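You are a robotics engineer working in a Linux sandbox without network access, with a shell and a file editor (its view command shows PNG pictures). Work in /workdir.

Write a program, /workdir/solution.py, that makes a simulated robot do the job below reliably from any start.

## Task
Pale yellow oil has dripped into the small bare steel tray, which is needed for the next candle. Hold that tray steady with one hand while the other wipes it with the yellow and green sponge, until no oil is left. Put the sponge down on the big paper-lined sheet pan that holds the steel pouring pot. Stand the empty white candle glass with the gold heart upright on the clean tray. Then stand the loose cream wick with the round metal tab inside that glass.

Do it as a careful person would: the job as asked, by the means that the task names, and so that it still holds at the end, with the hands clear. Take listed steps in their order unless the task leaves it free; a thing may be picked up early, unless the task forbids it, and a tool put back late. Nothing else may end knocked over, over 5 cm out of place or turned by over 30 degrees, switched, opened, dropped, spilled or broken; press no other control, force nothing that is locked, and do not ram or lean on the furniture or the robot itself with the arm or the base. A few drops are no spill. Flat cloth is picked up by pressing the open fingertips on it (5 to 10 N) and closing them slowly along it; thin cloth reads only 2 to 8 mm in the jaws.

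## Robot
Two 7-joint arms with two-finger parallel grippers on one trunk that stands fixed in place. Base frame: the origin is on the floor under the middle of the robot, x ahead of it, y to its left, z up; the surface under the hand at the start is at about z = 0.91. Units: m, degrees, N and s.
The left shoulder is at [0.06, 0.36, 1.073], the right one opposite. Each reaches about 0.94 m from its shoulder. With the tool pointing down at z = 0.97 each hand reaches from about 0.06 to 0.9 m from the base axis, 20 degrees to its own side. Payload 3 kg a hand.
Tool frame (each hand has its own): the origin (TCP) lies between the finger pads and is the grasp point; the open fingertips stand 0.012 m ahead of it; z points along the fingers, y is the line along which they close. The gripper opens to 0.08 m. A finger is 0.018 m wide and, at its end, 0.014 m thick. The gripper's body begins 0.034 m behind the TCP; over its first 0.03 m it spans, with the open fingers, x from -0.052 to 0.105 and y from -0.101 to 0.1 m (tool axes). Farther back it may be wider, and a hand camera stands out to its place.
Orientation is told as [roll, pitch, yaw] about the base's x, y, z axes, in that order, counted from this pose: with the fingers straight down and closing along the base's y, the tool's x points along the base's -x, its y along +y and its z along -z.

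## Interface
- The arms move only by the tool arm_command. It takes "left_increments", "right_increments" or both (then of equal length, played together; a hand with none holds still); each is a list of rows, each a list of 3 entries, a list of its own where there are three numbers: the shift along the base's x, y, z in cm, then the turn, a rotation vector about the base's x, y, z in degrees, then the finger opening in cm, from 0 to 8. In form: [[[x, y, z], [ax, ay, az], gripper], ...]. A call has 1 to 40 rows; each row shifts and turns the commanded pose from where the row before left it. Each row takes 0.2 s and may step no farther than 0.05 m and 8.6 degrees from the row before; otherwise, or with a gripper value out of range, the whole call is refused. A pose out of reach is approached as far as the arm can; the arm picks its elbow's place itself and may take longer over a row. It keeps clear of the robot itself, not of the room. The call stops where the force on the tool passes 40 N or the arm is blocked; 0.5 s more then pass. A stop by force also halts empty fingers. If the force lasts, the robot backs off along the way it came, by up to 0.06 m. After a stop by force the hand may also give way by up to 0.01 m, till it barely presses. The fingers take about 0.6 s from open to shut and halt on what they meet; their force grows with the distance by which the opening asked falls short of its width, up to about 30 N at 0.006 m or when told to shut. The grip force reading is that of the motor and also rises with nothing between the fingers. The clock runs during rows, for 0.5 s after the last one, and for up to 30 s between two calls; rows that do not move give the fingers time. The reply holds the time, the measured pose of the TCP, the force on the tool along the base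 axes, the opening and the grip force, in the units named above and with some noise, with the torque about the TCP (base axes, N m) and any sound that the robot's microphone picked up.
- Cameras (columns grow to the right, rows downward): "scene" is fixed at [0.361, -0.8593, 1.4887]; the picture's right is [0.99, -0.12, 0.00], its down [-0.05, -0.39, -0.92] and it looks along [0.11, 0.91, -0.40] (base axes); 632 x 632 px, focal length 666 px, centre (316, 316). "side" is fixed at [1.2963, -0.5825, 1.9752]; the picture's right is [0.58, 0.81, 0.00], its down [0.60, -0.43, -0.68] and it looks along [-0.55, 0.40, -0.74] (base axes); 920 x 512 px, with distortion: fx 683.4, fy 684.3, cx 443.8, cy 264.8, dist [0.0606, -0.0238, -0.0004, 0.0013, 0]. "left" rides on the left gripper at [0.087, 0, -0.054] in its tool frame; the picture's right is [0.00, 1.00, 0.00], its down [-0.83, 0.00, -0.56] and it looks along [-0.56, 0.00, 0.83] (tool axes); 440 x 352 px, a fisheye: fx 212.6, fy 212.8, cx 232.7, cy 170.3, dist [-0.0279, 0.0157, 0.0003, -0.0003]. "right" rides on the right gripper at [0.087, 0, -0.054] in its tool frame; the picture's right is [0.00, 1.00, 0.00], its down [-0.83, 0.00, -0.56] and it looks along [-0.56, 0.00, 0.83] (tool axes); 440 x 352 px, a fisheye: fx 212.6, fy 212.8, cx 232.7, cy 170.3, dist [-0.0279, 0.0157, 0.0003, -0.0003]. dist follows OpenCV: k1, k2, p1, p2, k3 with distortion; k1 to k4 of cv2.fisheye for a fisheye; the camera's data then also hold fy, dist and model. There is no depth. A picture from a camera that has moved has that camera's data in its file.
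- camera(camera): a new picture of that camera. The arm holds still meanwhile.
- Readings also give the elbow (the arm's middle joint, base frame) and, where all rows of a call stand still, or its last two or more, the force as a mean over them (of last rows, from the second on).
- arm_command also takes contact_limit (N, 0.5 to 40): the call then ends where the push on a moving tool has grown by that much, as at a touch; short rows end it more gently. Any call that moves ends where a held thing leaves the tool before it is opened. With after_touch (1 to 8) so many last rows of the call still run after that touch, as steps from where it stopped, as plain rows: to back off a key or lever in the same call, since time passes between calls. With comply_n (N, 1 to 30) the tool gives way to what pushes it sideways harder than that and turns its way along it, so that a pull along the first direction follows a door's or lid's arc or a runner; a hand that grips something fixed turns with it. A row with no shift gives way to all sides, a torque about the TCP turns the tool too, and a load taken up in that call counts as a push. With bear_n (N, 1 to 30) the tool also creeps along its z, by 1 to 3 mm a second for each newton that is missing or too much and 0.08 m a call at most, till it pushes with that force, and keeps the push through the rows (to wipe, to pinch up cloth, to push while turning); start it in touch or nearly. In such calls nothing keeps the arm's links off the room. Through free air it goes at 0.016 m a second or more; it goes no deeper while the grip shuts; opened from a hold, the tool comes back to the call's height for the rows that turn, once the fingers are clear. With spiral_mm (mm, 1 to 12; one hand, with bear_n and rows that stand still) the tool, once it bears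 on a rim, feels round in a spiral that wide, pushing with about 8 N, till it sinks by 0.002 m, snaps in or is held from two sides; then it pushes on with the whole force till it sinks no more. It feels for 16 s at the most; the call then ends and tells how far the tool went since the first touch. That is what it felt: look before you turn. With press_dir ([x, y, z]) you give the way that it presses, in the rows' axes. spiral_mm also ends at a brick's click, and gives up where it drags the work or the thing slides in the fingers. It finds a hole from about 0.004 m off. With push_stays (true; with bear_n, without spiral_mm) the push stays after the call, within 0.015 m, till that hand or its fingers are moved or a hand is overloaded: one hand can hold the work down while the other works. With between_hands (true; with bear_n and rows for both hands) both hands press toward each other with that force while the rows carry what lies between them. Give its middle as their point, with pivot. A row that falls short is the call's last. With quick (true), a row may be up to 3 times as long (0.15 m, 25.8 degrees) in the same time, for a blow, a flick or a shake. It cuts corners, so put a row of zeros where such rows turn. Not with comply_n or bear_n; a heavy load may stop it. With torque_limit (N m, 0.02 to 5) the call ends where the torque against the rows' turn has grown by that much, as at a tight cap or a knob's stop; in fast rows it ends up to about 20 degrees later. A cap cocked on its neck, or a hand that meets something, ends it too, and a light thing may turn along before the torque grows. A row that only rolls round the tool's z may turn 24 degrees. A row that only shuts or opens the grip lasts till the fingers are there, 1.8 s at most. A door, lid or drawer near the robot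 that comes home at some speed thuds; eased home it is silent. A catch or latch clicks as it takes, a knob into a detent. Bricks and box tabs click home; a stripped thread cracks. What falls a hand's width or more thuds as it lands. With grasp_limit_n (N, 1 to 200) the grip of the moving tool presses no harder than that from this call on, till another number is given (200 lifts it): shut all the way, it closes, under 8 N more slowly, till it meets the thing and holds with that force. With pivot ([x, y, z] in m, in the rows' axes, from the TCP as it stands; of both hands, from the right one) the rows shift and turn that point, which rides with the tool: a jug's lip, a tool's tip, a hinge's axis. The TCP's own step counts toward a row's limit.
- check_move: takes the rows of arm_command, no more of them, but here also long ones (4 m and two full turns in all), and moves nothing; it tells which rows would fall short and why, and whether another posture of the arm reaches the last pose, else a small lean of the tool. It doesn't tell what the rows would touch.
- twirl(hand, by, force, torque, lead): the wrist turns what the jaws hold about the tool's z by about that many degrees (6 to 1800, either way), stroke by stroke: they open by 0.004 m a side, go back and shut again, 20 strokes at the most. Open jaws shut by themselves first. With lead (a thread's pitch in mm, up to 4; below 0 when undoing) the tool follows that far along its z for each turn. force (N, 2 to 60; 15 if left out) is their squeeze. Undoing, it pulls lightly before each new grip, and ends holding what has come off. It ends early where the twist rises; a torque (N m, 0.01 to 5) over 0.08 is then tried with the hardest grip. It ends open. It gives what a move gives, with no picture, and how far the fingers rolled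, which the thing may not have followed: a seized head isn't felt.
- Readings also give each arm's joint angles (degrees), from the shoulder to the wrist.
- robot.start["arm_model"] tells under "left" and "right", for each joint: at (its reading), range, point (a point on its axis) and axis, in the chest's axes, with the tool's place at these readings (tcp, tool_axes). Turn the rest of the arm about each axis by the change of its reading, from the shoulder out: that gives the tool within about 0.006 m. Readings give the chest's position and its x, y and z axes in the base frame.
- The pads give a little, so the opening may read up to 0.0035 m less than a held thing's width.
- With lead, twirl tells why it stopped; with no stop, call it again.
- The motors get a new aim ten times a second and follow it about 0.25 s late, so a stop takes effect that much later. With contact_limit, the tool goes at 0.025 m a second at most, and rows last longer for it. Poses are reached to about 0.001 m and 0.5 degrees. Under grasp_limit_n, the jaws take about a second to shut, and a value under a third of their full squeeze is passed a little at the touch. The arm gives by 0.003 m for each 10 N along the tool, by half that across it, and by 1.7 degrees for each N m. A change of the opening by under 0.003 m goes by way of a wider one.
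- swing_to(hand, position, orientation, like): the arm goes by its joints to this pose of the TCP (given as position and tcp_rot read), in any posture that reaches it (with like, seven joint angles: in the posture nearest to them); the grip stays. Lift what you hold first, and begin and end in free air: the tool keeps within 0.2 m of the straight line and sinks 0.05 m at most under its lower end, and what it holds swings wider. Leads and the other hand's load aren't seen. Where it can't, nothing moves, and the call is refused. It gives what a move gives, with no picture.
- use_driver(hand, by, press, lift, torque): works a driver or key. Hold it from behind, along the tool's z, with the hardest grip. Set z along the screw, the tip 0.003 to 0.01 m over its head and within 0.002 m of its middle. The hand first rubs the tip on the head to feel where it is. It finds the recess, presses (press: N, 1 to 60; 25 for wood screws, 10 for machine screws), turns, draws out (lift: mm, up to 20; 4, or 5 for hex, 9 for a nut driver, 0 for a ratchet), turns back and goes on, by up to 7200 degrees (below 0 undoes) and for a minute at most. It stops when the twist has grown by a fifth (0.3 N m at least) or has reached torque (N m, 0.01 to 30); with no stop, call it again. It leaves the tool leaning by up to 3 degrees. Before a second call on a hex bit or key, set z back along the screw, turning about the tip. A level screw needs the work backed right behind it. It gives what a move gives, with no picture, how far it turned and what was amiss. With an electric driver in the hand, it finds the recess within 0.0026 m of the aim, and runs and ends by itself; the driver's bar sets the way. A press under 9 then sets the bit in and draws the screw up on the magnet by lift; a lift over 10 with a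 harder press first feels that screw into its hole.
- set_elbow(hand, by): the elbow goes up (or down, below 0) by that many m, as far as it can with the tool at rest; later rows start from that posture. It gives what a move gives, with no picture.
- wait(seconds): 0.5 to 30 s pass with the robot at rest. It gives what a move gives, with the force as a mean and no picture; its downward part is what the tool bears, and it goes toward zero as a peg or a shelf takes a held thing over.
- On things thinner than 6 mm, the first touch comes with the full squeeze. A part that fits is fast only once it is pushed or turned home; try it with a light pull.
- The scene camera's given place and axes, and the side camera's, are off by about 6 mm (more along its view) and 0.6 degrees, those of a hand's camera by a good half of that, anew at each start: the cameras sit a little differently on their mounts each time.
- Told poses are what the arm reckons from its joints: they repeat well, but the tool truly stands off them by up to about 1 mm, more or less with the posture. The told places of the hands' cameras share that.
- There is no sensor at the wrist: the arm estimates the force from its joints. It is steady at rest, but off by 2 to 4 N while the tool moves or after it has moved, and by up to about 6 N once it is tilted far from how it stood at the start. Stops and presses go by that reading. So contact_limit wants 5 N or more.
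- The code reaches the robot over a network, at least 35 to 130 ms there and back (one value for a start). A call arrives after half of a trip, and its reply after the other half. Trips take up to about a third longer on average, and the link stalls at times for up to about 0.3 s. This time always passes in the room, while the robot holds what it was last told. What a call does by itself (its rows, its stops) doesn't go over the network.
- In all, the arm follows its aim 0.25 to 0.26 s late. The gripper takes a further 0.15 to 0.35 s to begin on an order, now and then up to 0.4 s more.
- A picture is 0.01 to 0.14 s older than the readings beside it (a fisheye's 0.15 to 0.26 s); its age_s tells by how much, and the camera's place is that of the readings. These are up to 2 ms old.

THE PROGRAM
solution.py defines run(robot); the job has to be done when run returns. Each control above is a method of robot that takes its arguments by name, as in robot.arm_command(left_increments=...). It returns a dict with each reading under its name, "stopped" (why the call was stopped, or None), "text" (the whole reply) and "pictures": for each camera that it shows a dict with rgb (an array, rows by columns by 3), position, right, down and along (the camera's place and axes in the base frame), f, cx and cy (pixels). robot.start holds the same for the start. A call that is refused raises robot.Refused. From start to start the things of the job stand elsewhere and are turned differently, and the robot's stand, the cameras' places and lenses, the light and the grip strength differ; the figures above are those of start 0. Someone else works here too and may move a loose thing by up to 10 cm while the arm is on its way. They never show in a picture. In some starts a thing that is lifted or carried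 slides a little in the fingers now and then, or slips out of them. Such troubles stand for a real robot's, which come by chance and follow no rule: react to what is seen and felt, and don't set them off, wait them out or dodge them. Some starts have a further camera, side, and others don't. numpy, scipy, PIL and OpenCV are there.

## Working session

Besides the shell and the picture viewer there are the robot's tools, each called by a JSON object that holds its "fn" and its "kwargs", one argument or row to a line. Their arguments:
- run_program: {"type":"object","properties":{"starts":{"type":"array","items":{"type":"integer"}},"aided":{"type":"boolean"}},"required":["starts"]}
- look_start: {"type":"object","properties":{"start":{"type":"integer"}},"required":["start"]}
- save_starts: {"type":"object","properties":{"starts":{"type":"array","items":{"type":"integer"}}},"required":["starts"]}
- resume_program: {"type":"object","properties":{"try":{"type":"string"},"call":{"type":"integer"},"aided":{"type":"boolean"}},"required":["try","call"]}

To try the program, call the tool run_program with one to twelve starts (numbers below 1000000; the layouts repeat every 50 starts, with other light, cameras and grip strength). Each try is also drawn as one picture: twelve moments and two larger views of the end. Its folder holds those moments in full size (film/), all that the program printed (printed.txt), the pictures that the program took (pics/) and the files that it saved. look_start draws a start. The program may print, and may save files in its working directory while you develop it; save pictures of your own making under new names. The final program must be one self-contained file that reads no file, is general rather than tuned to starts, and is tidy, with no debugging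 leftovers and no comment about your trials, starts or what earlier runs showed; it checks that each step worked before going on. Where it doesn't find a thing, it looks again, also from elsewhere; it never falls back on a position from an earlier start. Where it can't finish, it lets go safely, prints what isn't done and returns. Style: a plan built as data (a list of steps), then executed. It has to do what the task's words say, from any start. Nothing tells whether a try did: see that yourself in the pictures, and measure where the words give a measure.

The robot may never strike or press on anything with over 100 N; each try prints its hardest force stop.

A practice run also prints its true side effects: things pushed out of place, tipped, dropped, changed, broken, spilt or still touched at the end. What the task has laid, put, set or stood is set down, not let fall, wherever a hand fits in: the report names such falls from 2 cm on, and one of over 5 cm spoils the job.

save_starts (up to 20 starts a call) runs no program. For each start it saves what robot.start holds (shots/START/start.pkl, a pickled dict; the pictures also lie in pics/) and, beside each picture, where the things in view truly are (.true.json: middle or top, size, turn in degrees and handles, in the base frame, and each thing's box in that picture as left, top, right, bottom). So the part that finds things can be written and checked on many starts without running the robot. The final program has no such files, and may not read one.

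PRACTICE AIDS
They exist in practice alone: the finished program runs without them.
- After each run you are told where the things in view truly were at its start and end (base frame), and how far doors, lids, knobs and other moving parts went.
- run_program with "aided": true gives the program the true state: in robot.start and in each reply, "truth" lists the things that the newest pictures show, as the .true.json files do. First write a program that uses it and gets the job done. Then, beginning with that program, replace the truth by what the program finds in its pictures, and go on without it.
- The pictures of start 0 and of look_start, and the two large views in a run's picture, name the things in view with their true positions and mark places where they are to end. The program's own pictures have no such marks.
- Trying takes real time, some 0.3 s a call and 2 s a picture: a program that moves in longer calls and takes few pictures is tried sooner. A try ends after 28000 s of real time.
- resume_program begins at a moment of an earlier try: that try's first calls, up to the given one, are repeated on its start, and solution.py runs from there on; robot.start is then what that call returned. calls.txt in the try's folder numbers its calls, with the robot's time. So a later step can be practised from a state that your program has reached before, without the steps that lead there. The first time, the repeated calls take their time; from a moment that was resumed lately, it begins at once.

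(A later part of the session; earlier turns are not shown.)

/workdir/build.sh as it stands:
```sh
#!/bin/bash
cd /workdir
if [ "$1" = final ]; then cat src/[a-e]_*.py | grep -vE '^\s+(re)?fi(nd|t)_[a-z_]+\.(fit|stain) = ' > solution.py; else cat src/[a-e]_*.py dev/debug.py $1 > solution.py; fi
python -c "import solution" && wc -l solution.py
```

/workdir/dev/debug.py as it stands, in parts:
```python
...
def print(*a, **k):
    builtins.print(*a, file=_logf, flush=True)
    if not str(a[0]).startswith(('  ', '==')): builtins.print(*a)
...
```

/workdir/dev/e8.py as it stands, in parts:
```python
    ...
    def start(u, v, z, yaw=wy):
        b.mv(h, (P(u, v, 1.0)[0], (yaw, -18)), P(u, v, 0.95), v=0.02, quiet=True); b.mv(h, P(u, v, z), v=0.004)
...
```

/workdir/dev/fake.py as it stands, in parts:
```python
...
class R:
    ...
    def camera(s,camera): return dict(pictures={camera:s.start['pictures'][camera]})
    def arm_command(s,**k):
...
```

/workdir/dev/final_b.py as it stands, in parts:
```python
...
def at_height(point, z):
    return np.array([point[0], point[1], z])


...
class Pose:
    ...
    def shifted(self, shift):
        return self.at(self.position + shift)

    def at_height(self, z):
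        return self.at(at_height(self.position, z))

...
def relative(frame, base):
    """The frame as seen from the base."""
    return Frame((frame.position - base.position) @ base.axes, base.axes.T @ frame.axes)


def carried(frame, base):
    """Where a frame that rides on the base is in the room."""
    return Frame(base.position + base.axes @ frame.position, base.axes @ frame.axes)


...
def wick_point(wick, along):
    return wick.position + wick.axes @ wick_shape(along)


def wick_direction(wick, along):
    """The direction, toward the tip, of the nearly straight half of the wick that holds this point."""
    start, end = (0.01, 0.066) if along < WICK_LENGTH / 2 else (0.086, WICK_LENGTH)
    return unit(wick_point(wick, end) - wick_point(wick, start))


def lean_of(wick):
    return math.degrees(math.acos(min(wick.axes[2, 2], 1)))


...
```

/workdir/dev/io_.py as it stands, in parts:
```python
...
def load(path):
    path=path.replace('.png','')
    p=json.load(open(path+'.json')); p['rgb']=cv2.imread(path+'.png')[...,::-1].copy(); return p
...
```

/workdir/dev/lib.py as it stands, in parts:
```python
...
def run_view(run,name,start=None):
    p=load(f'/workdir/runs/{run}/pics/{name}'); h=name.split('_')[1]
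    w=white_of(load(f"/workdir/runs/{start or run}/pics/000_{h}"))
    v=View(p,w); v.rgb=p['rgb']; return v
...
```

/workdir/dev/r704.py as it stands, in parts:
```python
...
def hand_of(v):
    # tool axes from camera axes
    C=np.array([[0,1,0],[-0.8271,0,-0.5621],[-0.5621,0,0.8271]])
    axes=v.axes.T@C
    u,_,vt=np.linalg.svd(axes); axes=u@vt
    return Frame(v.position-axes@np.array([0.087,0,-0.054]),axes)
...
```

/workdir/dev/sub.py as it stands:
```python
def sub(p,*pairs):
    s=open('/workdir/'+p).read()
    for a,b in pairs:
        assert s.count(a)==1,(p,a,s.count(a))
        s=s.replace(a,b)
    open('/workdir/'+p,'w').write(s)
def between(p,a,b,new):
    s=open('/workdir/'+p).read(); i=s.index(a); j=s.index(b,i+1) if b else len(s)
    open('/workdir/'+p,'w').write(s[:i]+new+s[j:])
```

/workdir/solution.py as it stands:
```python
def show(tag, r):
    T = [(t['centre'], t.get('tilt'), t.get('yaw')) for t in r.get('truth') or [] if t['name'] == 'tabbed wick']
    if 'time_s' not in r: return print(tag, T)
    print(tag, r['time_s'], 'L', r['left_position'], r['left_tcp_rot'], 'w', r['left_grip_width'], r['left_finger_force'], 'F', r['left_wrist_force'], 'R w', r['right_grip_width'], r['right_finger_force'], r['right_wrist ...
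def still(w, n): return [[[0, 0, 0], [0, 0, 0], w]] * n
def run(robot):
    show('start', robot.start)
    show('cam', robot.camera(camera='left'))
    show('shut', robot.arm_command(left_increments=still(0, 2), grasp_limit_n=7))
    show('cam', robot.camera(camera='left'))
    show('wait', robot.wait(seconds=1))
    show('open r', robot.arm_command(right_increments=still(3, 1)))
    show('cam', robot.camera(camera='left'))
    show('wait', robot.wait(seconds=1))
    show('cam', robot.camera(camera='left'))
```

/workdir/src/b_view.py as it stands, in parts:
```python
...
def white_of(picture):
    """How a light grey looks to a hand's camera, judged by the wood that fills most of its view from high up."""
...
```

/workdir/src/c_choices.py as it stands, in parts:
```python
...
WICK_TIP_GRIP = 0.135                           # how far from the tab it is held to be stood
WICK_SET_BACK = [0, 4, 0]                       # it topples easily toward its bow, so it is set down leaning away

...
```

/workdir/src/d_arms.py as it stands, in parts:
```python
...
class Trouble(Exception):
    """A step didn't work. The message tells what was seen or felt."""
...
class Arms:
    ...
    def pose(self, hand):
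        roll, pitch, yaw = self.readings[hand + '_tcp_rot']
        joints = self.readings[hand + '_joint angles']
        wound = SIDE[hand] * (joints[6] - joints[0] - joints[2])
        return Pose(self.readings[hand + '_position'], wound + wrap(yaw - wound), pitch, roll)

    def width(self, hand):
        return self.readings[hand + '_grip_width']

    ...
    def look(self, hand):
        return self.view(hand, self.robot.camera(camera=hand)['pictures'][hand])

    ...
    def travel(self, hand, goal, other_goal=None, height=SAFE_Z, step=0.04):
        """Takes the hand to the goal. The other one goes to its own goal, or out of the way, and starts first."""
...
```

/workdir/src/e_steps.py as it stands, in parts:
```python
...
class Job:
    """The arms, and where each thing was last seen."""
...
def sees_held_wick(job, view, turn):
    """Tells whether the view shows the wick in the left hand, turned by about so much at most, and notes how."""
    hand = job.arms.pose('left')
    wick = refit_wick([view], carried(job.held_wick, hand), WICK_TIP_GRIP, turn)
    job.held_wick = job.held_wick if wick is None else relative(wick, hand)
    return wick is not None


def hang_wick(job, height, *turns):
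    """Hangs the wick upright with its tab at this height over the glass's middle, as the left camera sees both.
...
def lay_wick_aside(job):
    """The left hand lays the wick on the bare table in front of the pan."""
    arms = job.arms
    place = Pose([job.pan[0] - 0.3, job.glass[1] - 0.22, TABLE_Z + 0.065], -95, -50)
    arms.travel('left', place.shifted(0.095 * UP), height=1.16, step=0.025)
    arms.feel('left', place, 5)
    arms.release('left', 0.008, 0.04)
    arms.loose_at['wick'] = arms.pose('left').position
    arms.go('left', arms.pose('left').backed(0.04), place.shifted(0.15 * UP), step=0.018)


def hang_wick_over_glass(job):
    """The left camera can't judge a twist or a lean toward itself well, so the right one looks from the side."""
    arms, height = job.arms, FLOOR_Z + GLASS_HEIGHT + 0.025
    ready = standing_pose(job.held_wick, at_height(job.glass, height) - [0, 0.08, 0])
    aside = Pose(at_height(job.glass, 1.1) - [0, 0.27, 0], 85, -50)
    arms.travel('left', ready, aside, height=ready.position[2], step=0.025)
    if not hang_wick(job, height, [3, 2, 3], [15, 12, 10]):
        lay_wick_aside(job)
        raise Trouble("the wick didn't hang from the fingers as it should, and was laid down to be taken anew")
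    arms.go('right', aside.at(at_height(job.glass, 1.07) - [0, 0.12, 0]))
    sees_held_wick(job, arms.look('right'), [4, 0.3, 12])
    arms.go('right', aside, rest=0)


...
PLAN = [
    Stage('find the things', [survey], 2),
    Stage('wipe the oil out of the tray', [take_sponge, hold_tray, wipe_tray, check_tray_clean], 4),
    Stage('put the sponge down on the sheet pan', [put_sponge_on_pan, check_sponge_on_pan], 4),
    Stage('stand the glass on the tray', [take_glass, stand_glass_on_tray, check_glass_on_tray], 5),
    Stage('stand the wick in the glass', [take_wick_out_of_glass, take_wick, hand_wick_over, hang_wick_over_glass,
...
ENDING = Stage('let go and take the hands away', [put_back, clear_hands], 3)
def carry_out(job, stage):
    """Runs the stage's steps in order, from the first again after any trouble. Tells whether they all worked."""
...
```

```bash
cd /workdir; python3 - <<'E'
import cv2,numpy as np,glob
ims=[]
for f in sorted(glob.glob('runs/083_start704/pics/*left.png'))[-4:]:
    a=cv2.resize(cv2.imread(f)[90:330,130:330],None,fx=1.8,fy=1.8,interpolation=cv2.INTER_CUBIC); cv2.putText(a,f[-12:],(5,20),0,.6,(0,0,255),2); ims.append(a)
cv2.imwrite('/tmp/m.png',np.hstack(ims))
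E
for f in runs/07[4-9]*/log.txt runs/06[5-9]*/log.txt runs/07[0-3]*/log.txt; do echo -n "$f: "; awk '/== hand_wick_over/{on=1} /== check_wick/{on=0} on && / l (n|shut)/{for(i=1;i<=NF;i++) if($i=="w") printf "%s/%s ", $(i+1)*1000,$(i+2)} END{print ""}' $f | cut -c1-260; done 2>/dev/null | grep -v ': $'
```

```text
runs/074_start402/log.txt: 39.8/0.0 39.8/0.0 39.8/0.1 39.8/0.0 1.3/6.9 2/10.0 2/9.7 1.8/10.0 2/9.6 1.8/10.5 1.8/10.1 1.8/10.0 1.8/10.1 1.8/10.1 57.5/0.1 
runs/079_start215/log.txt: 39.6/0.1 39.6/0.1 39.6/0.1 39.6/0.0 0.9/38.5 1.8/9.3 1.6/8.0 1.9/9.4 1.6/8.1 1.8/8.7 1.8/8.6 1.9/8.8 57/0.1 
runs/079_start222/log.txt: 40.1/0.1 40.1/0.1 40.1/0.2 40.1/0.0 1.3/6.7 1.9/9.5 1.7/8.8 1.7/8.9 1.9/8.8 1.7/9.1 1.9/9.0 1.7/8.6 57.8/0.0 
runs/079_start329/log.txt: 40/0.0 40/0.1 40/0.1 40/0.1 1.3/6.6 1.9/7.6 1.7/6.9 1.8/7.1 1.8/7.9 1.8/7.7 1.8/7.6 1.9/8.0 57.1/0.1 
runs/079_start38/log.txt: 40/0.1 40/0.0 40/0.0 40/0.0 1.1/20.5 2.9/7.6 2.9/7.4 2.9/6.9 2.9/7.1 2.9/7.2 2.9/7.3 2.9/7.2 2.9/7.1 2.9/7.4 2.9/7.2 2.9/7.1 2.9/7.1 2.9/7.1 57.1/0.1 
runs/079_start45/log.txt: 40/0.0 40/0.1 40/0.0 40/0.0 1.3/7.1 1.8/9.2 1.8/8.8 1.8/8.2 1.8/8.6 1.8/8.7 1.8/8.7 1.8/8.4 1.8/8.5 1.8/8.2 1.8/8.3 1.8/7.9 56.9/0.1 
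runs/06[5-9]*/log.txt: runs/070_start303/log.txt: 40/0.1 40/0.1 40/0.0 40/0.1 1.6/21.3 1.6/22.2 1.6/22.6 1.6/22.0 1.6/22.2 1.6/21.9 1.6/22.6 1.6/21.9 1.6/22.2 57.6/0.1 
runs/070_start308/log.txt: 39.9/0.1 39.9/0.1 39.9/0.1 39.9/0.1 1.1/34.4 1.5/34.1 1.5/33.9 1.5/33.8 1.5/33.9 1.5/34.1 1.5/34.1 1.5/34.1 1.5/33.5 1.5/34.2 1.5/33.7 1.5/33.6 57.4/0.1 
runs/070_start311/log.txt: 40/0.0 40/0.0 40/0.0 40/0.1 1.1/30.9 1.6/31.2 1.6/31.4 1.6/31.1 1.6/30.9 1.6/31.0 0/25.1 0/27.0 0/26.5 0/26.2 0/26.6 0/26.4 0/26.2 0/26.4 0/27.0 0/26.4 0/25.6 0/26.3 0/26.2 0/25.9 0/26.4 0/25.4 0/26.2 0/26.0 0/25.7 0/25.3 0/25.6 0/25.4 0/25.9 0/25.5 0/25.4 0/2
runs/070_start312/log.txt: 40.1/0.1 40.1/0.0 40.1/0.0 40.1/0.1 1.3/26.6 1.7/26.3 1.7/25.7 1.7/26.5 1.7/25.7 1.5/26.4 1.7/26.0 1.3/26.8 57/0.0 
runs/070_start317/log.txt: 39.9/0.0 39.9/0.0 39.9/0.0 39.9/0.0 1.4/28.6 1.7/29.3 1.7/29.1 1.7/28.4 1.7/29.3 1.7/28.9 1.5/29.2 1.7/28.9 1.7/29.0 57.6/0.0 
runs/070_start320/log.txt: 40/0.1 40/0.1 40/0.1 40/0.1 0.6/39.3 1.9/38.7 1.9/39.0 1.9/38.9 1.6/38.7 1.6/39.1 1.6/38.7 1.6/38.9 1.6/39.3 57.9/0.0 
runs/070_start324/log.txt: 39.7/0.0 39.7/0.1 39.7/0.1 39.7/0.0 1.2/34.0 1.5/33.7 1.5/33.7 1.5/33.6 1.5/33.8 1.5/34.3 1.5/33.7 1.5/34.0 1.5/33.7 1.5/34.3 1.5/34.4 1.5/33.7 1.5/33.6 1.5/33.7 1.5/34.0 1.5/34.4 31.3/0.1 31.3/0.1 
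runs/070_start328/log.txt: 39.8/0.1 39.8/0.0 39.8/0.1 39.8/0.0 1.4/32.6 1.6/31.9 1.6/30.9 1.6/32.1 1.6/32.0 1.6/32.1 1.6/32.0 1.6/32.1 57.5/0.1 
runs/070_start329/log.txt: 40/0.1 40/0.0 40/0.1 40/0.1 0.9/29.2 1.7/29.4 1.7/28.5 1.7/28.2 1.7/28.8 1.7/29.0 1.7/29.2 1.6/29.0 57.5/0.1 
runs/070_start335/log.txt: 39.8/0.0 39.8/0.1 39.8/0.0 39.8/0.1 0.8/36.1 1.6/35.9 1.6/35.9 1.6/35.4 1.6/35.7 1.6/36.5 1.6/36.1 1.6/35.5 1.6/35.8 1.6/35.5 57.2/0.0 
runs/072_start324/log.txt: 0/26.7 0/26.7 0/26.8 0/26.3 0/26.1 0/26.2 0/26.1 0/26.9 0/26.3 0/27.0 0/26.4 0/26.4 0/26.8 0/26.3 0/26.4 0/26.3 0/26.5 0/25.8 0/27.0 0/26.3 0/26.8 0/26.4 0/25.9 0/26.2 0/26.8 0/26.4 0/26.7 0/26.3 0/26.4 0/26.6 0/26.6 0/26.6 0/26.8 0/26.5 0/26.3 0/27.0 0/26.3 0
runs/073_start228/log.txt: 39.6/0.1 39.6/0.1 39.6/0.0 39.6/0.0 1.3/7.5 1.8/9.0 1.8/9.0 1.8/9.0 2/8.9 1.8/8.7 2/8.7 1.8/8.6 1.8/8.6 57/0.0 
runs/073_start311/log.txt: 40/0.2 40/0.0 40/0.1 40/0.0 1.4/5.6 1.9/6.5 1.9/6.1 1.9/7.1 1.9/7.1 1.9/7.3 1.9/7.8 1.9/7.1 1.9/7.2 57.2/0.0 
runs/073_start320/log.txt: 40/0.1 40/0.1 40/0.0 40/0.1 1.6/6.0 1.9/7.7 1.9/7.6 1.9/7.3 1.9/6.5 1.9/7.3 1.9/7.7 1.9/7.8 57.3/0.1 
runs/073_start324/log.txt: 40/0.0 40/0.1 40/0.2 40/0.0 1.9/9.9 1.5/5.2 1.9/5.4 1.9/5.9 1.9/6.0 1.9/6.3 1.9/5.7 1.9/6.7 1.5/5.8 57.7/0.0 
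runs/073_start402/log.txt: 40/0.0 40/0.1 40/0.1 40/0.1 1.8/8.7 1.8/9.1 2/9.4 2/9.9 1.8/9.2 1.5/8.5 1.8/9.5 1.8/9.0 2/9.1 1.8/9.1 1.8/9.8 1.5/8.7 1.8/8.6 1.5/7.5 57.3/0.1 
runs/073_start416/log.txt: 39.9/0.0 39.9/0.1 39.9/0.1 39.9/0.0 1.1/7.0 1.9/8.1 1.9/8.0 1.9/8.1 1.9/7.8 1.5/7.9 1.9/8.0 1.9/7.9 57/0.0 
runs/073_start430/log.txt: 40/0.0 40/0.1 40/0.0 40/0.0 1.3/6.2 1.8/8.0 1.8/8.0 1.8/7.7 1.8/7.1 1.8/7.8 1.8/7.6 1.6/6.7 1.8/7.2 1.6/6.4 57.5/0.1 
runs/073_start433/log.txt: 39.7/0.0 39.7/0.1 39.7/0.1 39.7/0.1 1.1/8.6 1.7/9.1 1.7/9.0 1.7/8.1 1.7/8.8 1.7/8.4 1.9/9.2 1.7/8.8 57.4/0.2 
```

View /tmp/m.png

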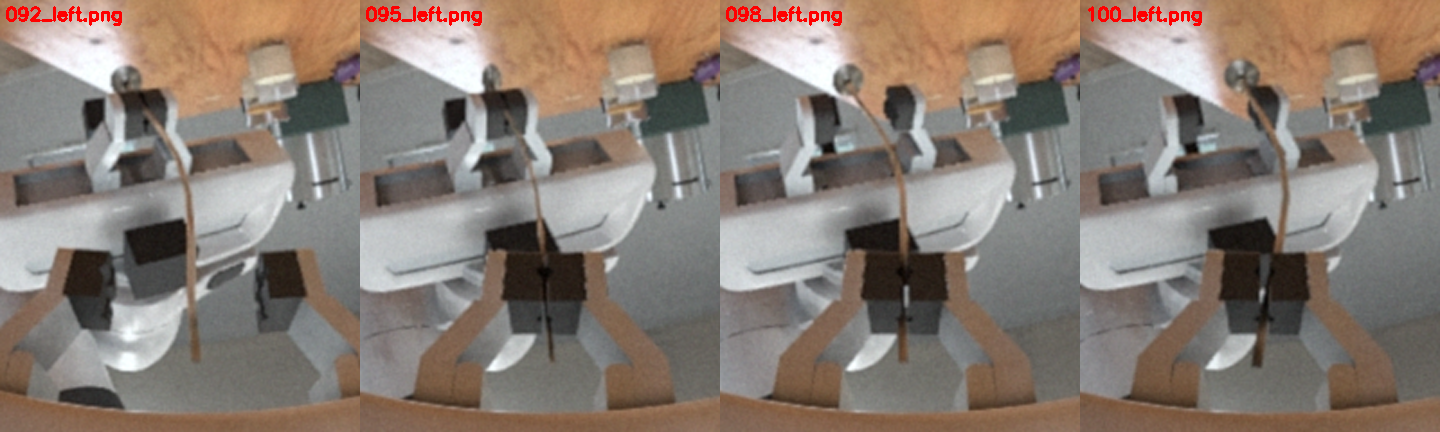

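```bash
cd /workdir/dev; python3 - <<'E'
from sub import *
sub('src/e_steps.py',
("""    if not hang_wick(job, height, [3, 2, 3], [15, 12, 10]):
        lay_wick_aside(job)
        raise Trouble("the wick didn't hang from the fingers as it should, and was laid down to be taken anew")
    arms.go('right', aside.at(at_height(job.glass, 1.07) - [0, 0.12, 0]))
    sees_held_wick(job, arms.look('right'), [4, 0.3, 12])
    arms.go('right', aside, rest=0)
""",
"""    hangs_well = hang_wick(job, height, [3, 2, 3], [15, 12, 10])
    if hangs_well:
        arms.go('right', aside.at(at_height(job.glass, 1.07) - [0, 0.12, 0]))
        hangs_well = sees_held_wick(job, arms.look('right'), [4, 0.3, 12]) or arms.width('left') < WICK_ASKEW
        arms.go('right', aside, rest=0)
    if not hangs_well:
        lay_wick_aside(job)
        raise Trouble("the wick didn't hang from the fingers as it should, and was laid down to be taken anew")
"""),
("TABLE_Z + 0.065], -95, -50)\n    arms.travel('left', place.shifted(0.095 * UP)","TABLE_Z + 0.045], -95, -50)\n    arms.travel('left', place.shifted(0.115 * UP)"),
("place.shifted(0.15 * UP), step=0.018)","place.shifted(0.17 * UP), step=0.018)"))
sub('src/c_choices.py',
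("WICK_SET_BACK =","WICK_ASKEW = 0.0023                             # the jaws read wider than this when it lies askew between them\nWICK_SET_BACK ="))
E
cd ..; cat > /tmp/extra.py <<'E'

def held0(sign):
    w=Frame(np.zeros(3),np.eye(3)); along=-wick_direction(w,WICK_TIP_GRIP); n=sign*w.axes[:,1]
    return relative(w,Frame(wick_point(w,WICK_TIP_GRIP),np.c_[n,np.cross(along,n),along]))
def body(robot):
    robot.start['pictures'] = {h: robot.camera(camera=h)['pictures'][h] for h in HANDS}
    job = Job(robot)
    job.arms.white = WHITE
    job.arms.load, job.arms.opening = {'left': 'wick', 'right': None}, {'left': 0.0, 'right': 0.08}
    job.arms.taken_at['left'] = job.arms.pose('left')
    job.pan, job.tray, job.glass = np.array([0.735, -0.074, -91.]), np.array([0.415, 0.118, -122.]), np.array([0.418, 0.12])
    job.held_wick = held0(SIGN)
    job.wick = None
    print(carry_out(job, PLAN[-1]))
    carry_out(job, ENDING)
_run0 = body
E
python3 - <<'E' >> /tmp/extra.py
import sys; sys.path.insert(0,'/workdir/dev')
from r704 import *
run='081_start704'
v=run_view(run,'097_left'); H=hand_of(v)
s=min((1,-1),key=lambda s:lean_of(carried(held0(s),H)))
print('SIGN =',s)
print('WHITE = {%s}'%', '.join('%r: np.array(%r)'%(h,np.asarray(white_of(load(f'/workdir/runs/{run}/pics/000_{h}'))).tolist()) for h in HANDS))
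E
tail -2 /tmp/extra.py; ./build.sh /tmp/extra.py; grep -n "def find_pan" -A8 src/b_view.py
```

```text
SIGN = 1
WHITE = {'left': np.array([160.65496620049396, 161.56911145920722, 162.72533087082851]), 'right': np.array([174.7996346364549, 167.33611446098993, 161.52808106975792])}
1593 solution.py
154:def find_pan(views, area=WORK_AREA):
155-    """The pan is tan paper inside a steel rim."""
156-    table = band(PAN_HALF, TABLE_Z + 0.026, 0.006, 0.014)
157-    return find_pattern(views, [('grey', 0.3, band(PAN_HALF, TABLE_Z + 0.023, -0.002, -0.007, -0.012)),
158-                                ('paper', 0.2, band(PAPER_HALF, FLOOR_Z, -0.008, -0.04)),
159-                                ('grey', -0.3, table), ('paper', -0.2, table)], area, 0.008, 0.2)
160-
161-
162-def find_oil(views, tray):
```

{"fn": "resume_program", "kwargs": {
  "try": "081_start704",
  "call": 75,
  "aided": true
}}

```text
start 704: the program ran to its end; ended at 198 s after 61 calls; force stops 0; side effects: none; picture: runs/084_start704/film.png
truly, at the start (base frame, m): sponge middle [0.465, -0.134, 0.926]; drip tray middle [0.415, 0.118, 0.915], turned -122.0 degrees; front sheet pan top [0.735, -0.074, 0.912], turned -91.0 degrees; candle glass middle [0.716, -0.009, 0.956], turned -91.0 degrees; drip tray top [0.418, 0.116, 0.912], turned -122.0 degrees; tabbed wick middle [0.749, -0.077, 0.918], turned -91.0 degrees; kitchen scale tare button middle [0.594, 0.465, 0.929], slid to -0.0 (shut 0.0, open 0.002); candle glass middle [0.718, 0.093, 0.956], turned -91.0 degrees; kitchen scale middle [0.68, 0.52, 0.919], turned -90.0 degrees
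truly, at the end (base frame, m): sponge middle [0.644, -0.145, 0.929]; drip tray middle [0.415, 0.118, 0.915], turned -122.0 degrees; front sheet pan top [0.735, -0.074, 0.912], turned -91.0 degrees; candle glass middle [0.418, 0.12, 0.957], turned -82.0 degrees; drip tray top [0.418, 0.116, 0.912], turned -122.0 degrees; tabbed wick middle [0.341, -0.011, 0.918], turned -44.0 degrees; kitchen scale tare button middle [0.594, 0.465, 0.929], slid to -0.0 (shut 0.0, open 0.002); fig candle middle [0.63, -0.61, 0.954], turned -90.0 degrees; tool drawer middle [0.487, -0.48, 0.829], slid to 0.0 (shut 0.0, open 0.3); probe thermometer middle [0.6, 0.76, 0.917], turned -90.0 degrees; kitchen scale middle [0.68, 0.52, 0.919], turned -90.0 degrees; pine candle middle [0.65, -0.73, 0.954], turned -90.0 degrees
truly, parts that move: kitchen scale tare button slides from 0 (shut) to 2 (open) mm: -0 at the start, -0 to -0 on the way, -0 at the end; label drawer slides from 0 (shut) to 300 (open) mm: 0 at the start, 0 to 0 on the way, 0 at the end; tool drawer slides from 0 (shut) to 300 (open) mm: 0 at the start, 0 to 0 on the way, 0 at the end
stand the wick in the glass: the wick didn't hang from the fingers as it should, and was laid down to be taken anew
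stand the wick in the glass: the right hand didn't close on the wick
stand the wick in the glass: there is no room for the fingers round the wick
stand the wick in the glass: there is no room for the fingers round the wick
stand the wick in the glass: there is no room for the fingers round the wick
stand the wick in the glass: there is no room for the fingers round the wick
False
END t 197.8
```

```bash
cd /workdir; cut -c1-250 runs/084_start704/log.txt | head -90; sed -n '/^def arm_balls/,/^def gap_between/p;/^def gap_to_posts/,/^$/p' src/a_geometry.py; grep -n "WORK_AREA =" src/*.py
```

```text
== take_wick_out_of_glass t=116.0 sp[0.644, -0.145, 0.929] y0.945 t tr[0.415, 0.118, 0.915] y-122.0 t0 gl[0.418, 0.12, 0.957] y-82.0 t0 wi[0.503, -0.079, 1.087] y7.0 t54 gl[0.718, 0.093, 0.956] y-91.0 t0
== take_wick t=116.0 sp[0.644, -0.145, 0.929] y0.945 t tr[0.415, 0.118, 0.915] y-122.0 t0 gl[0.418, 0.12, 0.957] y-82.0 t0 wi[0.503, -0.079, 1.087] y7.0 t54 gl[0.718, 0.093, 0.956] y-91.0 t0
== hand_wick_over t=116.0 sp[0.644, -0.145, 0.929] y0.945 t tr[0.415, 0.118, 0.915] y-122.0 t0 gl[0.418, 0.12, 0.957] y-82.0 t0 wi[0.503, -0.079, 1.087] y7.0 t54 gl[0.718, 0.093, 0.956] y-91.0 t0
== hang_wick_over_glass t=116.0 sp[0.644, -0.145, 0.929] y0.945 t tr[0.415, 0.118, 0.915] y-122.0 t0 gl[0.418, 0.12, 0.957] y-82.0 t0 wi[0.503, -0.079, 1.087] y7.0 t54 gl[0.718, 0.093, 0.956] y-91.0 t0
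    119.9 l n14 [0.4234, 0.046, 1.1592] [-42.0, 0.0, 10.0] e0.8 F [-0.3, 0.1, 0.8] w 0.0038 10.2 q [33, -14, 10, 121, -8, 73, 4]   
    119.9 r n7 [0.4175, -0.15, 1.1004] [85.0, -50.0, 0.0] e0.6 F [0.8, -2.6, 1.7] w 0.0799 0.1 q [25, -32, -8, 154, 57, 51, -102]   
    121.6 l n5 [0.4225, 0.1263, 1.1605] [-34.0, 0.0, 10.0] e0.6 F [-0.2, -1.6, -0.7] w 0.0032 8.5 q [31, -23, 4, 129, -8, 74, 4]   
  > refit_wick [0] None fit [0.16, -2.33, -3.06, 1.89, -3.87, 1.59, -0.02]  T[([0.417, 0.133, 1.124], 20)]
  > refit_wick [0] z[-0.168, -0.342, 0.924] fit [0.47, -4.41, -3.19, 1.12, 2.4, -22.43, 2.64]  T[([0.417, 0.133, 1.124], 20)]
  > find_glass [0] [0.4179, 0.1205] fit [0.85, -0.29] 
    123.4 l n3 [0.4224, 0.1278, 1.1603] [-34.0, -3.0, -12.0] e0.7 F [-0.2, 0.6, 1.7] w 0.0032 7.8 q [33, -24, -5, 131, 10, 71, -8]   
  > refit_wick [1] z[-0.002, 0.077, 0.997] fit [0.3, -2.85, -2.29, 1.41, -2.2, 4.01, 1.21]  T[([0.41, 0.122, 1.126], 13)]
  > find_glass [1] [0.4181, 0.12] fit [0.87, -0.47] 
    124.7 l n1 [0.4223, 0.1272, 1.1598] [-34.0, -1.0, -8.0] e0.4 F [-1.5, 1.6, 1.1] w 0.003 7.5 q [33, -23, -3, 130, 7, 73, -5]   
  > refit_wick [2] z[-0.055, 0.078, 0.995] fit [0.33, -3.23, -1.75, -1.65, -4.76, 2.06, -0.33]  T[([0.409, 0.122, 1.126], 14)]
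  > find_glass [2] [0.4182, 0.1197] fit [0.85, -0.42] 
    126.0 l n1 [0.4222, 0.1265, 1.1598] [-34.0, 4.0, -6.0] e0.3 F [-1.0, 2.1, 0.3] w 0.003 7.6 q [33, -20, -2, 126, 5, 79, -4]   
  > refit_wick [3] z[0.086, 0.002, 0.996] fit [0.39, -3.37, -1.52, 4.01, 4.01, 2.72, -2.02]  T[([0.407, 0.124, 1.127], 18)]
  > find_glass [3] [0.4156, 0.1215] fit [0.83, -0.29] 
    127.8 r n4 [0.415, 0.0014, 1.0698] [85.0, -50.0, -0.0] e0.6 F [2.5, -3.6, 0.0] w 0.0799 0.2 q [37, -16, 3, 145, 75, 33, -104]   
  > refit_wick [4] None fit [0.16, -3.04, 0.42, 4.56, 16.03, 0.05, 0.17]  T[([0.407, 0.124, 1.127], 18)]
    129.4 r n4 [0.4182, -0.15, 1.1004] [85.0, -50.0, 0.0] e0.4 F [2.2, -0.3, -0.2] w 0.0799 0.1 q [25, -32, -8, 154, 56, 51, -102]   
    133.1 l n15 [0.4355, -0.098, 1.07] [-95.0, -50.0, -0.0] e0.7 F [-0.8, 1.8, 1.7] w 0.0035 8.6 q [59, -1, -14, 129, 70, 37, -103]   
    133.1 r n11 [0.3811, -0.5005, 1.22] [45.0, -0.0, 0.0] e1.2 F [2.1, -1.8, 0.3] w 0.0799 0.1 q [-14, -37, -6, 131, -3, 85, -64]   
    137.9 l n29 [0.4351, -0.098, 0.995] [-95.0, -50.0, -0.0] e40.0 F [-0.8, 3.2, 1.0] w 0.0032 8.3 q [58, 6, -12, 129, 82, 37, -116] ['contact_limit'] stopped in row 21 (left hand): touch, as far along as the tool got 
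    142.7 l n9 [0.435, -0.0992, 1.1239] [-95.0, -50.0, -0.0] e1.3 F [-0.9, 1.1, 0.3] w 0.0397 0.1 q [56, -5, -11, 127, 62, 40, -94]   
stand the wick in the glass: the wick didn't hang from the fingers as it should, and was laid down to be taken anew
== take_wick_out_of_glass t=142.7 sp[0.644, -0.145, 0.929] y0.945 t tr[0.415, 0.118, 0.915] y-122.0 t0 gl[0.418, 0.12, 0.957] y-82.0 t0 wi[0.446, -0.124, 1.093] y6.0 t39 gl[0.718, 0.093, 0.956] y-91.0 t0
    145.5 l n10 [0.403, 0.076, 1.1245] [-34.0, 0.0, 0.0] e0.5 F [-1.5, 0.0, 1.5] w 0.0397 0.1 q [30, -19, 8, 131, 2, 68, 3]   
    145.5 r n1 [0.38, -0.5002, 1.2197] [45.0, -0.0, 0.0] e0.4 F [0.9, -2.7, -2.1] w 0.0799 0.0 q [-14, -37, -6, 131, -3, 85, -64]   
    146.9 l n3 [0.4527, 0.1506, 1.1262] [-34.0, -0.0, 0.0] e1.3 F [-1.7, -0.2, 1.8] w 0.0397 0.2 q [26, -20, 1, 131, 0, 68, -6]   
  > find_glass [5, 6] [0.4181, 0.1212] fit [0.84, -0.34] 
  > find_wick_in_glass [5, 6] None fit [0.18, 0.2] 
== take_wick t=146.9 sp[0.644, -0.145, 0.929] y0.945 t tr[0.415, 0.118, 0.915] y-122.0 t0 gl[0.418, 0.12, 0.957] y-82.0 t0 wi[0.365, -0.013, 0.919] y-136.0 t97 gl[0.718, 0.093, 0.956] y-91.0 t0
    152.2 r n11 [0.4161, -0.0969, 1.1509] [10.0, 5.0, 0.0] e1.0 F [-1.1, -2.0, -1.2] w 0.0427 0.2 q [-12, -24, 40, 124, 17, 80, 11]   
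    152.2 l n10 [0.3795, 0.4993, 1.219] [-45.0, 0.0, -0.0] e1.3 F [0.5, 0.5, 0.6] w 0.0397 0.0 q [15, -43, -26, 131, -18, 89, -49]   
  > find_lying_wick [7] tab[0.3947, 0.0119, 0.9215] z[-0.59, -0.81, -0.05] x[-0.79, 0.59, -0.16] mid[0.347, -0.0465, 0.917] fit [0.63, 0.61, 0.59, 0.55, 0.54, 0.52] 
    158.7 r n26 [0.3748, -0.0091, 1.0364] [221.0, -3.0, -0.0] e2.1 F [1.0, -2.4, 0.6] w 0.0246 0.1 q [25, -9, 22, 133, 4, 58, -177]   
    158.7 l n1 [0.3807, 0.4999, 1.2206] [-45.0, 0.0, 0.0] e0.9 F [-0.2, 0.7, 0.1] w 0.0397 0.1 q [15, -43, -26, 131, -18, 89, -49]   
  > find_lying_wick [8] tab[0.3948, 0.0167, 0.9215] z[-0.58, -0.81, -0.05] x[-0.8, 0.58, -0.16] mid[0.3477, -0.0423, 0.917] fit [0.63, 0.54, 0.52, 0.51, 0.48, 0.48] 
    160.1 r n3 [0.3732, -0.0022, 0.9618] [222.0, -3.0, -0.0] e1.0 F [-0.4, -3.0, 1.0] w 0.0246 0.0 q [25, -2, 23, 137, 1, 47, -174]   
    163.0 r n11 [0.3743, -0.0027, 0.9229] [222.0, -3.0, 0.0] e4.9 F [0.3, -1.7, 0.7] w 0.0246 0.0 q [25, 2, 23, 139, -1, 41, -172] ['contact_limit'] stopped in row 11 (right hand): touch, as far along as the tool got 
    163.7 r n1 [0.3742, -0.0027, 0.924] [223.0, -3.0, 0.0] e0.3 F [1.1, -2.9, -0.6] w 0.0246 0.0 q [25, 2, 23, 139, -1, 41, -172]   
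    167.7 r shut in 4.0 s [0.3743, -0.0027, 0.9242] w 0.0 35.1
stand the wick in the glass: the right hand didn't close on the wick
    170.8 r n6 [0.3735, -0.0029, 1.04] [222.0, -3.0, -0.0] e0.8 F [0.6, -3.4, -1.1] w 0.024 0.0 q [25, -9, 22, 132, 4, 59, -177]   
== take_wick_out_of_glass t=170.8 sp[0.644, -0.145, 0.929] y0.945 t tr[0.415, 0.118, 0.915] y-122.0 t0 gl[0.418, 0.12, 0.957] y-82.0 t0 wi[0.341, -0.011, 0.918] y-44.0 t95 gl[0.718, 0.093, 0.956] y-91.0 t0
== take_wick t=170.8 sp[0.644, -0.145, 0.929] y0.945 t tr[0.415, 0.118, 0.915] y-122.0 t0 gl[0.418, 0.12, 0.957] y-82.0 t0 wi[0.341, -0.011, 0.918] y-44.0 t95 gl[0.718, 0.093, 0.956] y-91.0 t0
    171.7 r n1 [0.3745, -0.0021, 1.0359] [222.0, -3.0, -0.0] e0.8 F [-0.5, -2.4, -0.4] w 0.024 0.0 q [25, -8, 22, 132, 4, 58, -177]   
    171.7 l n1 [0.3797, 0.5001, 1.2199] [-45.0, 0.0, 0.0] e0.3 F [0.8, 0.2, -0.3] w 0.0397 0.0 q [15, -43, -26, 131, -18, 89, -49]   
  > find_lying_wick [9] tab[0.3924, 0.0425, 0.9215] z[-0.75, -0.66, -0.05] x[0.66, -0.73, -0.16] mid[0.3387, -0.0105, 0.917] fit [0.78, 0.6, 0.6, 0.53, 0.51, 0.47] 
    173.2 r n2 [0.3758, 0.0202, 1.0359] [234.0, -3.0, 0.0] e0.7 F [-0.8, -5.4, -0.2] w 0.024 0.1 q [26, -5, 23, 129, 2, 58, -185]   
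    173.2 l n1 [0.3806, 0.4997, 1.2199] [-45.0, 0.0, 0.0] e0.7 F [-2.2, -0.8, 0.7] w 0.0397 0.0 q [15, -43, -26, 131, -18, 89, -49]   
  > find_lying_wick [10] tab[0.3926, 0.0432, 0.9215] z[-0.75, -0.66, -0.05] x[0.66, -0.74, -0.16] mid[0.3386, -0.0095, 0.917] fit [0.68, 0.54, 0.5, 0.48, 0.45, 0.37] 
    174.9 r n1 [0.3558, -0.0063, 1.0359] [233.0, -3.0, 0.0] e0.5 F [-0.6, -2.3, -1.4] w 0.0219 0.0 q [27, -11, 22, 135, 4, 58, -187]   
    174.9 l n1 [0.3795, 0.5, 1.22] [-45.0, -0.0, -0.0] e0.5 F [0.3, 0.9, -0.6] w 0.0397 0.0 q [15, -43, -26, 131, -17, 89, -48]   
  > find_lying_wick [11] tab[0.3921, 0.0423, 0.9215] z[-0.75, -0.66, -0.05] x[0.66, -0.74, -0.16] mid[0.338, -0.0104, 0.917] fit [0.61, 0.51, 0.45, 0.43, 0.41, 0.35] 
    176.4 r n2 [0.3821, 0.0292, 1.0359] [234.0, -3.0, 0.0] e0.4 F [-0.5, -3.0, -0.6] w 0.0146 0.0 q [26, -3, 23, 127, 1, 59, -184]   
    176.4 l n1 [0.38, 0.5004, 1.2205] [-45.0, 0.0, 0.0] e0.6 F [-1.4, 0.2, 1.7] w 0.0397 0.0 q [15, -43, -26, 131, -18, 89, -49]   
  > find_lying_wick [12] tab[0.392, 0.0424, 0.9215] z[-0.75, -0.66, -0.05] x[0.65, -0.74, -0.16] mid[0.3377, -0.0101, 0.917] fit [0.72, 0.61, 0.54, 0.52, 0.45, 0.42] 
stand the wick in the glass: there is no room for the fingers round the wick
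== take_wick_out_of_glass t=176.4 sp[0.644, -0.145, 0.929] y0.945 t tr[0.415, 0.118, 0.915] y-122.0 t0 gl[0.418, 0.12, 0.957] y-82.0 t0 wi[0.341, -0.011, 0.918] y-44.0 t95 gl[0.718, 0.093, 0.956] y-91.0 t0
== take_wick t=176.4 sp[0.644, -0.145, 0.929] y0.945 t tr[0.415, 0.118, 0.915] y-122.0 t0 gl[0.418, 0.12, 0.957] y-82.0 t0 wi[0.341, -0.011, 0.918] y-44.0 t95 gl[0.718, 0.093, 0.956] y-91.0 t0
    177.6 r n1 [0.3747, 0.0204, 1.0364] [233.0, -3.0, 0.0] e0.7 F [-0.1, -0.7, 0.4] w 0.0235 0.0 q [27, -5, 23, 129, 2, 58, -185]   
  > find_lying_wick [13] tab[0.3921, 0.0422, 0.9215] z[-0.75, -0.66, -0.05] x[0.65, -0.74, -0.16] mid[0.3378, -0.0103, 0.917] fit [0.66, 0.55, 0.49, 0.43, 0.39, 0.36] 
    179.4 r n1 [0.3554, -0.0073, 1.0358] [233.0, -3.0, 0.0] e0.6 F [-0.2, -2.5, 0.1] w 0.0205 0.0 q [27, -12, 22, 136, 5, 57, -186]   
    179.4 l n1 [0.38, 0.4999, 1.2204] [-45.0, 0.0, 0.0] e0.4 F [0.6, -1.9, 1.6] w 0.0397 0.1 q [15, -43, -26, 131, -18, 89, -49]   
  > find_lying_wick [14] tab[0.3911, 0.0414, 0.9215] z[-0.75, -0.65, -0.05] x[0.65, -0.74, -0.16] mid[0.3368, -0.011, 0.917] fit [0.61, 0.61, 0.51, 0.47, 0.44, 0.41] 
    181.3 r n2 [0.381, 0.029, 1.0358] [233.0, -3.0, 0.0] e0.3 F [0.5, -3.7, -2.0] w 0.0135 0.1 q [27, -3, 23, 127, 1, 59, -183]   
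    181.3 l n1 [0.3798, 0.5002, 1.2196] [-45.0, -0.0, -0.0] e0.5 F [0.9, 0.1, -0.1] w 0.0397 0.2 q [15, -43, -26, 131, -17, 89, -49]   
  > find_lying_wick [15] tab[0.3923, 0.0426, 0.9215] z[-0.75, -0.66, -0.05] x[0.65, -0.74, -0.16] mid[0.3381, -0.0098, 0.917] fit [0.72, 0.55, 0.54, 0.52, 0.46, 0.4] 
stand the wick in the glass: there is no room for the fingers round the wick
== take_wick_out_of_glass t=181.3 sp[0.644, -0.145, 0.929] y0.945 t tr[0.415, 0.118, 0.915] y-122.0 t0 gl[0.418, 0.12, 0.957] y-82.0 t0 wi[0.341, -0.011, 0.918] y-44.0 t95 gl[0.718, 0.093, 0.956] y-91.0 t0
== take_wick t=181.3 sp[0.644, -0.145, 0.929] y0.945 t tr[0.415, 0.118, 0.915] y-122.0 t0 gl[0.418, 0.12, 0.957] y-82.0 t0 wi[0.341, -0.011, 0.918] y-44.0 t95 gl[0.718, 0.093, 0.956] y-91.0 t0
    183.1 r n1 [0.3744, 0.0205, 1.0363] [233.0, -3.0, 0.0] e0.7 F [1.0, -1.8, -1.1] w 0.0235 0.1 q [27, -5, 23, 129, 2, 58, -185]   
    183.1 l n1 [0.3797, 0.5002, 1.2196] [-45.0, 0.0, 0.0] e0.5 F [-0.8, 1.2, 1.5] w 0.0397 0.1 q [15, -43, -26, 131, -18, 89, -49]   
  > find_lying_wick [16] tab[0.3919, 0.0425, 0.9215] z[-0.75, -0.66, -0.05] x[0.66, -0.74, -0.16] mid[0.3379, -0.0103, 0.917] fit [0.66, 0.52, 0.49, 0.49, 0.45, 0.36] 
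    184.9 r n1 [0.356, -0.0072, 1.0359] [234.0, -3.0, 0.0] e0.8 F [1.1, -1.9, -1.4] w 0.0216 0.0 q [27, -11, 22, 135, 4, 58, -187]   
    184.9 l n1 [0.3807, 0.4999, 1.2207] [-45.0, 0.0, 0.0] e1.0 F [-2.5, 0.4, 0.9] w 0.0397 0.0 q [15, -43, -26, 131, -18, 89, -49]   
  > find_lying_wick [17] tab[0.3919, 0.0423, 0.9215] z[-0.75, -0.66, -0.05] x[0.65, -0.74, -0.16] mid[0.3376, -0.0101, 0.917] fit [0.62, 0.53, 0.44, 0.41, 0.41, 0.4] 
    186.5 r n2 [0.3818, 0.0298, 1.036] [233.0, -3.0, -0.0] e0.1 F [-1.2, -2.5, -1.4] w 0.0124 0.1 q [27, -3, 23, 127, 1, 59, -184]   
    186.5 l n1 [0.3797, 0.4998, 1.2197] [-45.0, 0.0, 0.0] e0.5 F [0.1, -1.2, 0.1] w 0.0397 0.0 q [15, -43, -26, 131, -18, 89, -48]   
  > find_lying_wick [18] tab[0.3892, 0.0278, 0.9215] z[-0.82, -0.56, -0.05] x[0.56, -0.81, -0.16] mid[0.3293, -0.0181, 0.917] fit [0.62, 0.56, 0.55, 0.53, 0.45, 0.45] 
stand the wick in the glass: there is no room for the fingers round the wick
== take_wick_out_of_glass t=186.5 sp[0.644, -0.145, 0.929] y0.945 t tr[0.415, 0.118, 0.915] y-122.0 t0 gl[0.418, 0.12, 0.957] y-82.0 t0 wi[0.341, -0.011, 0.918] y-44.0 t95 gl[0.718, 0.093, 0.956] y-91.0 t0
== take_wick t=186.5 sp[0.644, -0.145, 0.929] y0.945 t tr[0.415, 0.118, 0.915] y-122.0 t0 gl[0.418, 0.12, 0.957] y-82.0 t0 wi[0.341, -0.011, 0.918] y-44.0 t95 gl[0.718, 0.093, 0.956] y-91.0 t0
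    187.7 r n1 [0.369, 0.0072, 1.0363] [226.0, -3.0, -0.0] e0.5 F [1.5, -3.7, 0.6] w 0.0243 0.0 q [26, -8, 22, 132, 4, 58, -179]   
    187.7 l n1 [0.3799, 0.4998, 1.2196] [-45.0, -0.0, -0.0] e0.5 F [0.0, 1.8, -1.6] w 0.0397 0.1 q [15, -43, -26, 131, -17, 89, -49]   
  > find_lying_wick [19] tab[0.3912, 0.042, 0.9215] z[-0.75, -0.66, -0.05] x[0.66, -0.74, -0.16] mid[0.3373, -0.0108, 0.917] fit [0.71, 0.57, 0.52, 0.52, 0.49, 0.44] 
    189.6 r n1 [0.3547, -0.0071, 1.0362] [234.0, -3.0, -0.0] e0.2 F [0.2, -2.4, -1.1] w 0.0203 0.1 q [27, -12, 21, 135, 5, 58, -188]   
def arm_balls(hand, pose, opening):
    """Balls (x, y, z, radius) that fill the fingers, the hand and the forearm."""
    local = np.vstack([GRIPPER_BALLS, finger_balls(opening)])
    wrist, elbow = wrist_and_elbow(hand, pose)
    forearm = [[*(wrist + t * (elbow - wrist)), 0.075] for t in FOREARM_SHARES]
    return np.vstack([balls_on(pose, local), forearm])


def gap_between(balls, others):
def gap_to_posts(balls, posts):
    """The least gap between the balls and upright cylinders (x, y, radius, top)."""
    gaps = [np.hypot(np.maximum(np.hypot(balls[:, 0] - x, balls[:, 1] - y) - radius, 0),
                     np.maximum(balls[:, 2] - top, 0)) - balls[:, 3] for x, y, radius, top in posts]
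    return float(np.min(gaps)) if gaps else 1.0

src/a_geometry.py:17:WORK_AREA = (0.20, 1.04, -0.50, 0.46)       # where things are looked for: x from, to, y from, to
```

```bash
cd /workdir; cat > dev/x_cycle.py <<'E'
import numpy as np
def T(r): return [(t['centre'], t.get('tilt'), t.get('yaw')) for t in r.get('truth') or [] if t['name'] == 'tabbed wick']
def still(w, n): return [[[0, 0, 0], [0, 0, 0], w]] * n
def W(r): return 'L %.1f/%.1f R %.1f/%.1f%s' % (1000*r['left_grip_width'], r['left_finger_force'], 1000*r['right_grip_width'], r['right_finger_force'], ' STOP' if r.get('stopped') else '')
def run(robot):
    rng = np.random.default_rng(1); off = np.zeros(6)
    def do(**k):
        for _ in range(3):
            r = robot.arm_command(**k)
            if not r.get('stopped'): break
        return r
    for k in range(CYCLES):
        out = [W(do(left_increments=still(0, 2), grasp_limit_n=FORCE))]
        out.append(W(do(right_increments=still(3, 1))))
        r = robot.wait(seconds=1); out.append('%.1f' % (1000*r['left_grip_width']))
        r = robot.wait(seconds=2); out.append(W(r))
        bad = r['left_grip_width'] > 0.0022
        if bad or k == 0: out.append(str(T(robot.camera(camera='left'))))
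        if r['left_grip_width'] < 0.0003: print(k, out, 'LOST'); return
        out.append(W(do(right_increments=still(0, 2), grasp_limit_n=FORCE)))
        r = do(left_increments=still(4, 2)); out.append(W(r))
        if bad: out.append(str(T(robot.camera(camera='left'))))
        print(k, 'BAD' if bad else '', ' | '.join(out))
        if r['right_grip_width'] < 0.0003: print('LOST'); return
        new = rng.normal(0, [.15, .1, .1, 2, 2, 2]); d = new - off; off = new
        do(left_increments=[[d[:3].tolist(), np.clip(d[3:], -4.5, 4.5).tolist(), 4]])
E
(echo "FORCE, CYCLES = 7, 8"; cat dev/x_cycle.py) > solution.py
```

```text
(no output)
```

{"fn": "resume_program", "kwargs": {
  "try": "081_start704",
  "call": 72,
  "aided": true
}}

```text
start 704: the program ran to its end; ended at 154 s after 23 calls; force stops 0; side effects: none; picture: runs/085_start704/film.png
truly, at the start (base frame, m): sponge middle [0.465, -0.134, 0.926]; drip tray middle [0.415, 0.118, 0.915], turned -122.0 degrees; front sheet pan top [0.735, -0.074, 0.912], turned -91.0 degrees; candle glass middle [0.716, -0.009, 0.956], turned -91.0 degrees; drip tray top [0.418, 0.116, 0.912], turned -122.0 degrees; tabbed wick middle [0.749, -0.077, 0.918], turned -91.0 degrees; kitchen scale tare button middle [0.594, 0.465, 0.929], slid to -0.0 (shut 0.0, open 0.002); candle glass middle [0.718, 0.093, 0.956], turned -91.0 degrees; kitchen scale middle [0.68, 0.52, 0.919], turned -90.0 degrees
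truly, at the end (base frame, m): sponge middle [0.644, -0.145, 0.929]; drip tray middle [0.415, 0.118, 0.915], turned -122.0 degrees; front sheet pan top [0.735, -0.074, 0.912], turned -91.0 degrees; candle glass middle [0.418, 0.12, 0.957], turned -82.0 degrees; drip tray top [0.418, 0.116, 0.912], turned -122.0 degrees; tabbed wick middle [0.521, -0.046, 0.917], turned 159.0 degrees; curled label strip middle [0.632, 0.031, 0.927], turned -91.0 degrees; sheet pan middle [0.735, -0.074, 0.923], turned -91.0 degrees; stirring stick middle [0.738, -0.185, 0.914], turned 2.0 degrees; parchment liner middle [0.744, -0.074, 0.914], its own corners [[0.59, 0.136, 0.913], [0.586, -0.282, 0.913], [0.889, -0.263, 0.932], [0.893, 0.111, 0.93]], 100% lying open; candle glass middle [0.718, 0.093, 0.956], turned -91.0 degrees; stirring stick middle [0.741, -0.244, 0.914], turned -3.0 degrees; pouring pot middle [0.819, 0.03, 0.972], turned 89.0 degrees; beaker middle [0.834, -0.186, 0.947], turned 95.0 degrees; beaker middle [0.839, -0.243, 0.947], turned 95.0 degrees; label drawer middle [0.487, 0.28, 0.829], slid to 0.0 (shut 0.0, open 0.3)
truly, parts that move: kitchen scale tare button slides from 0 (shut) to 2 (open) mm: -0 at the start, -0 to -0 on the way, -0 at the end; label drawer slides from 0 (shut) to 300 (open) mm: 0 at the start, 0 to 0 on the way, 0 at the end
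0 BAD L 1.4/7.9 R 1.1/5.1 | L 1.6/9.3 R 30.2/0.0 | 2.4 | L 2.4/9.3 R 30.2/0.3 | [([0.495, -0.077, 1.085], 52, 0.0)] | L 2.2/8.3 R 0.8/29.0 | L 40.2/0.1 R 1.1/30.1 | [([0.488, -0.075, 1.084], 50, -7.0)]
1  L 2.2/7.5 R 0.8/28.5 | L 1.9/5.7 R 30.0/0.0 | 1.9 | L 1.9/5.9 R 30.0/0.0 | L 2.4/7.8 R 0.8/45.4 | L 40.2/0.1 R 0.8/45.1
2  L 1.9/8.7 R 0.0/33.9 | L 1.9/9.1 R 30.0/0.1 | 1.6 | L 1.6/8.7 R 30.0/0.0 | L 1.6/8.2 R 0.0/0.1 | L 39.7/0.1 R 0.0/0.0
LOST
```

```bash
cd /workdir; (echo "FORCE, CYCLES = 3.5, 8"; cat dev/x_cycle.py) > solution.py
```

```text
(no output)
```

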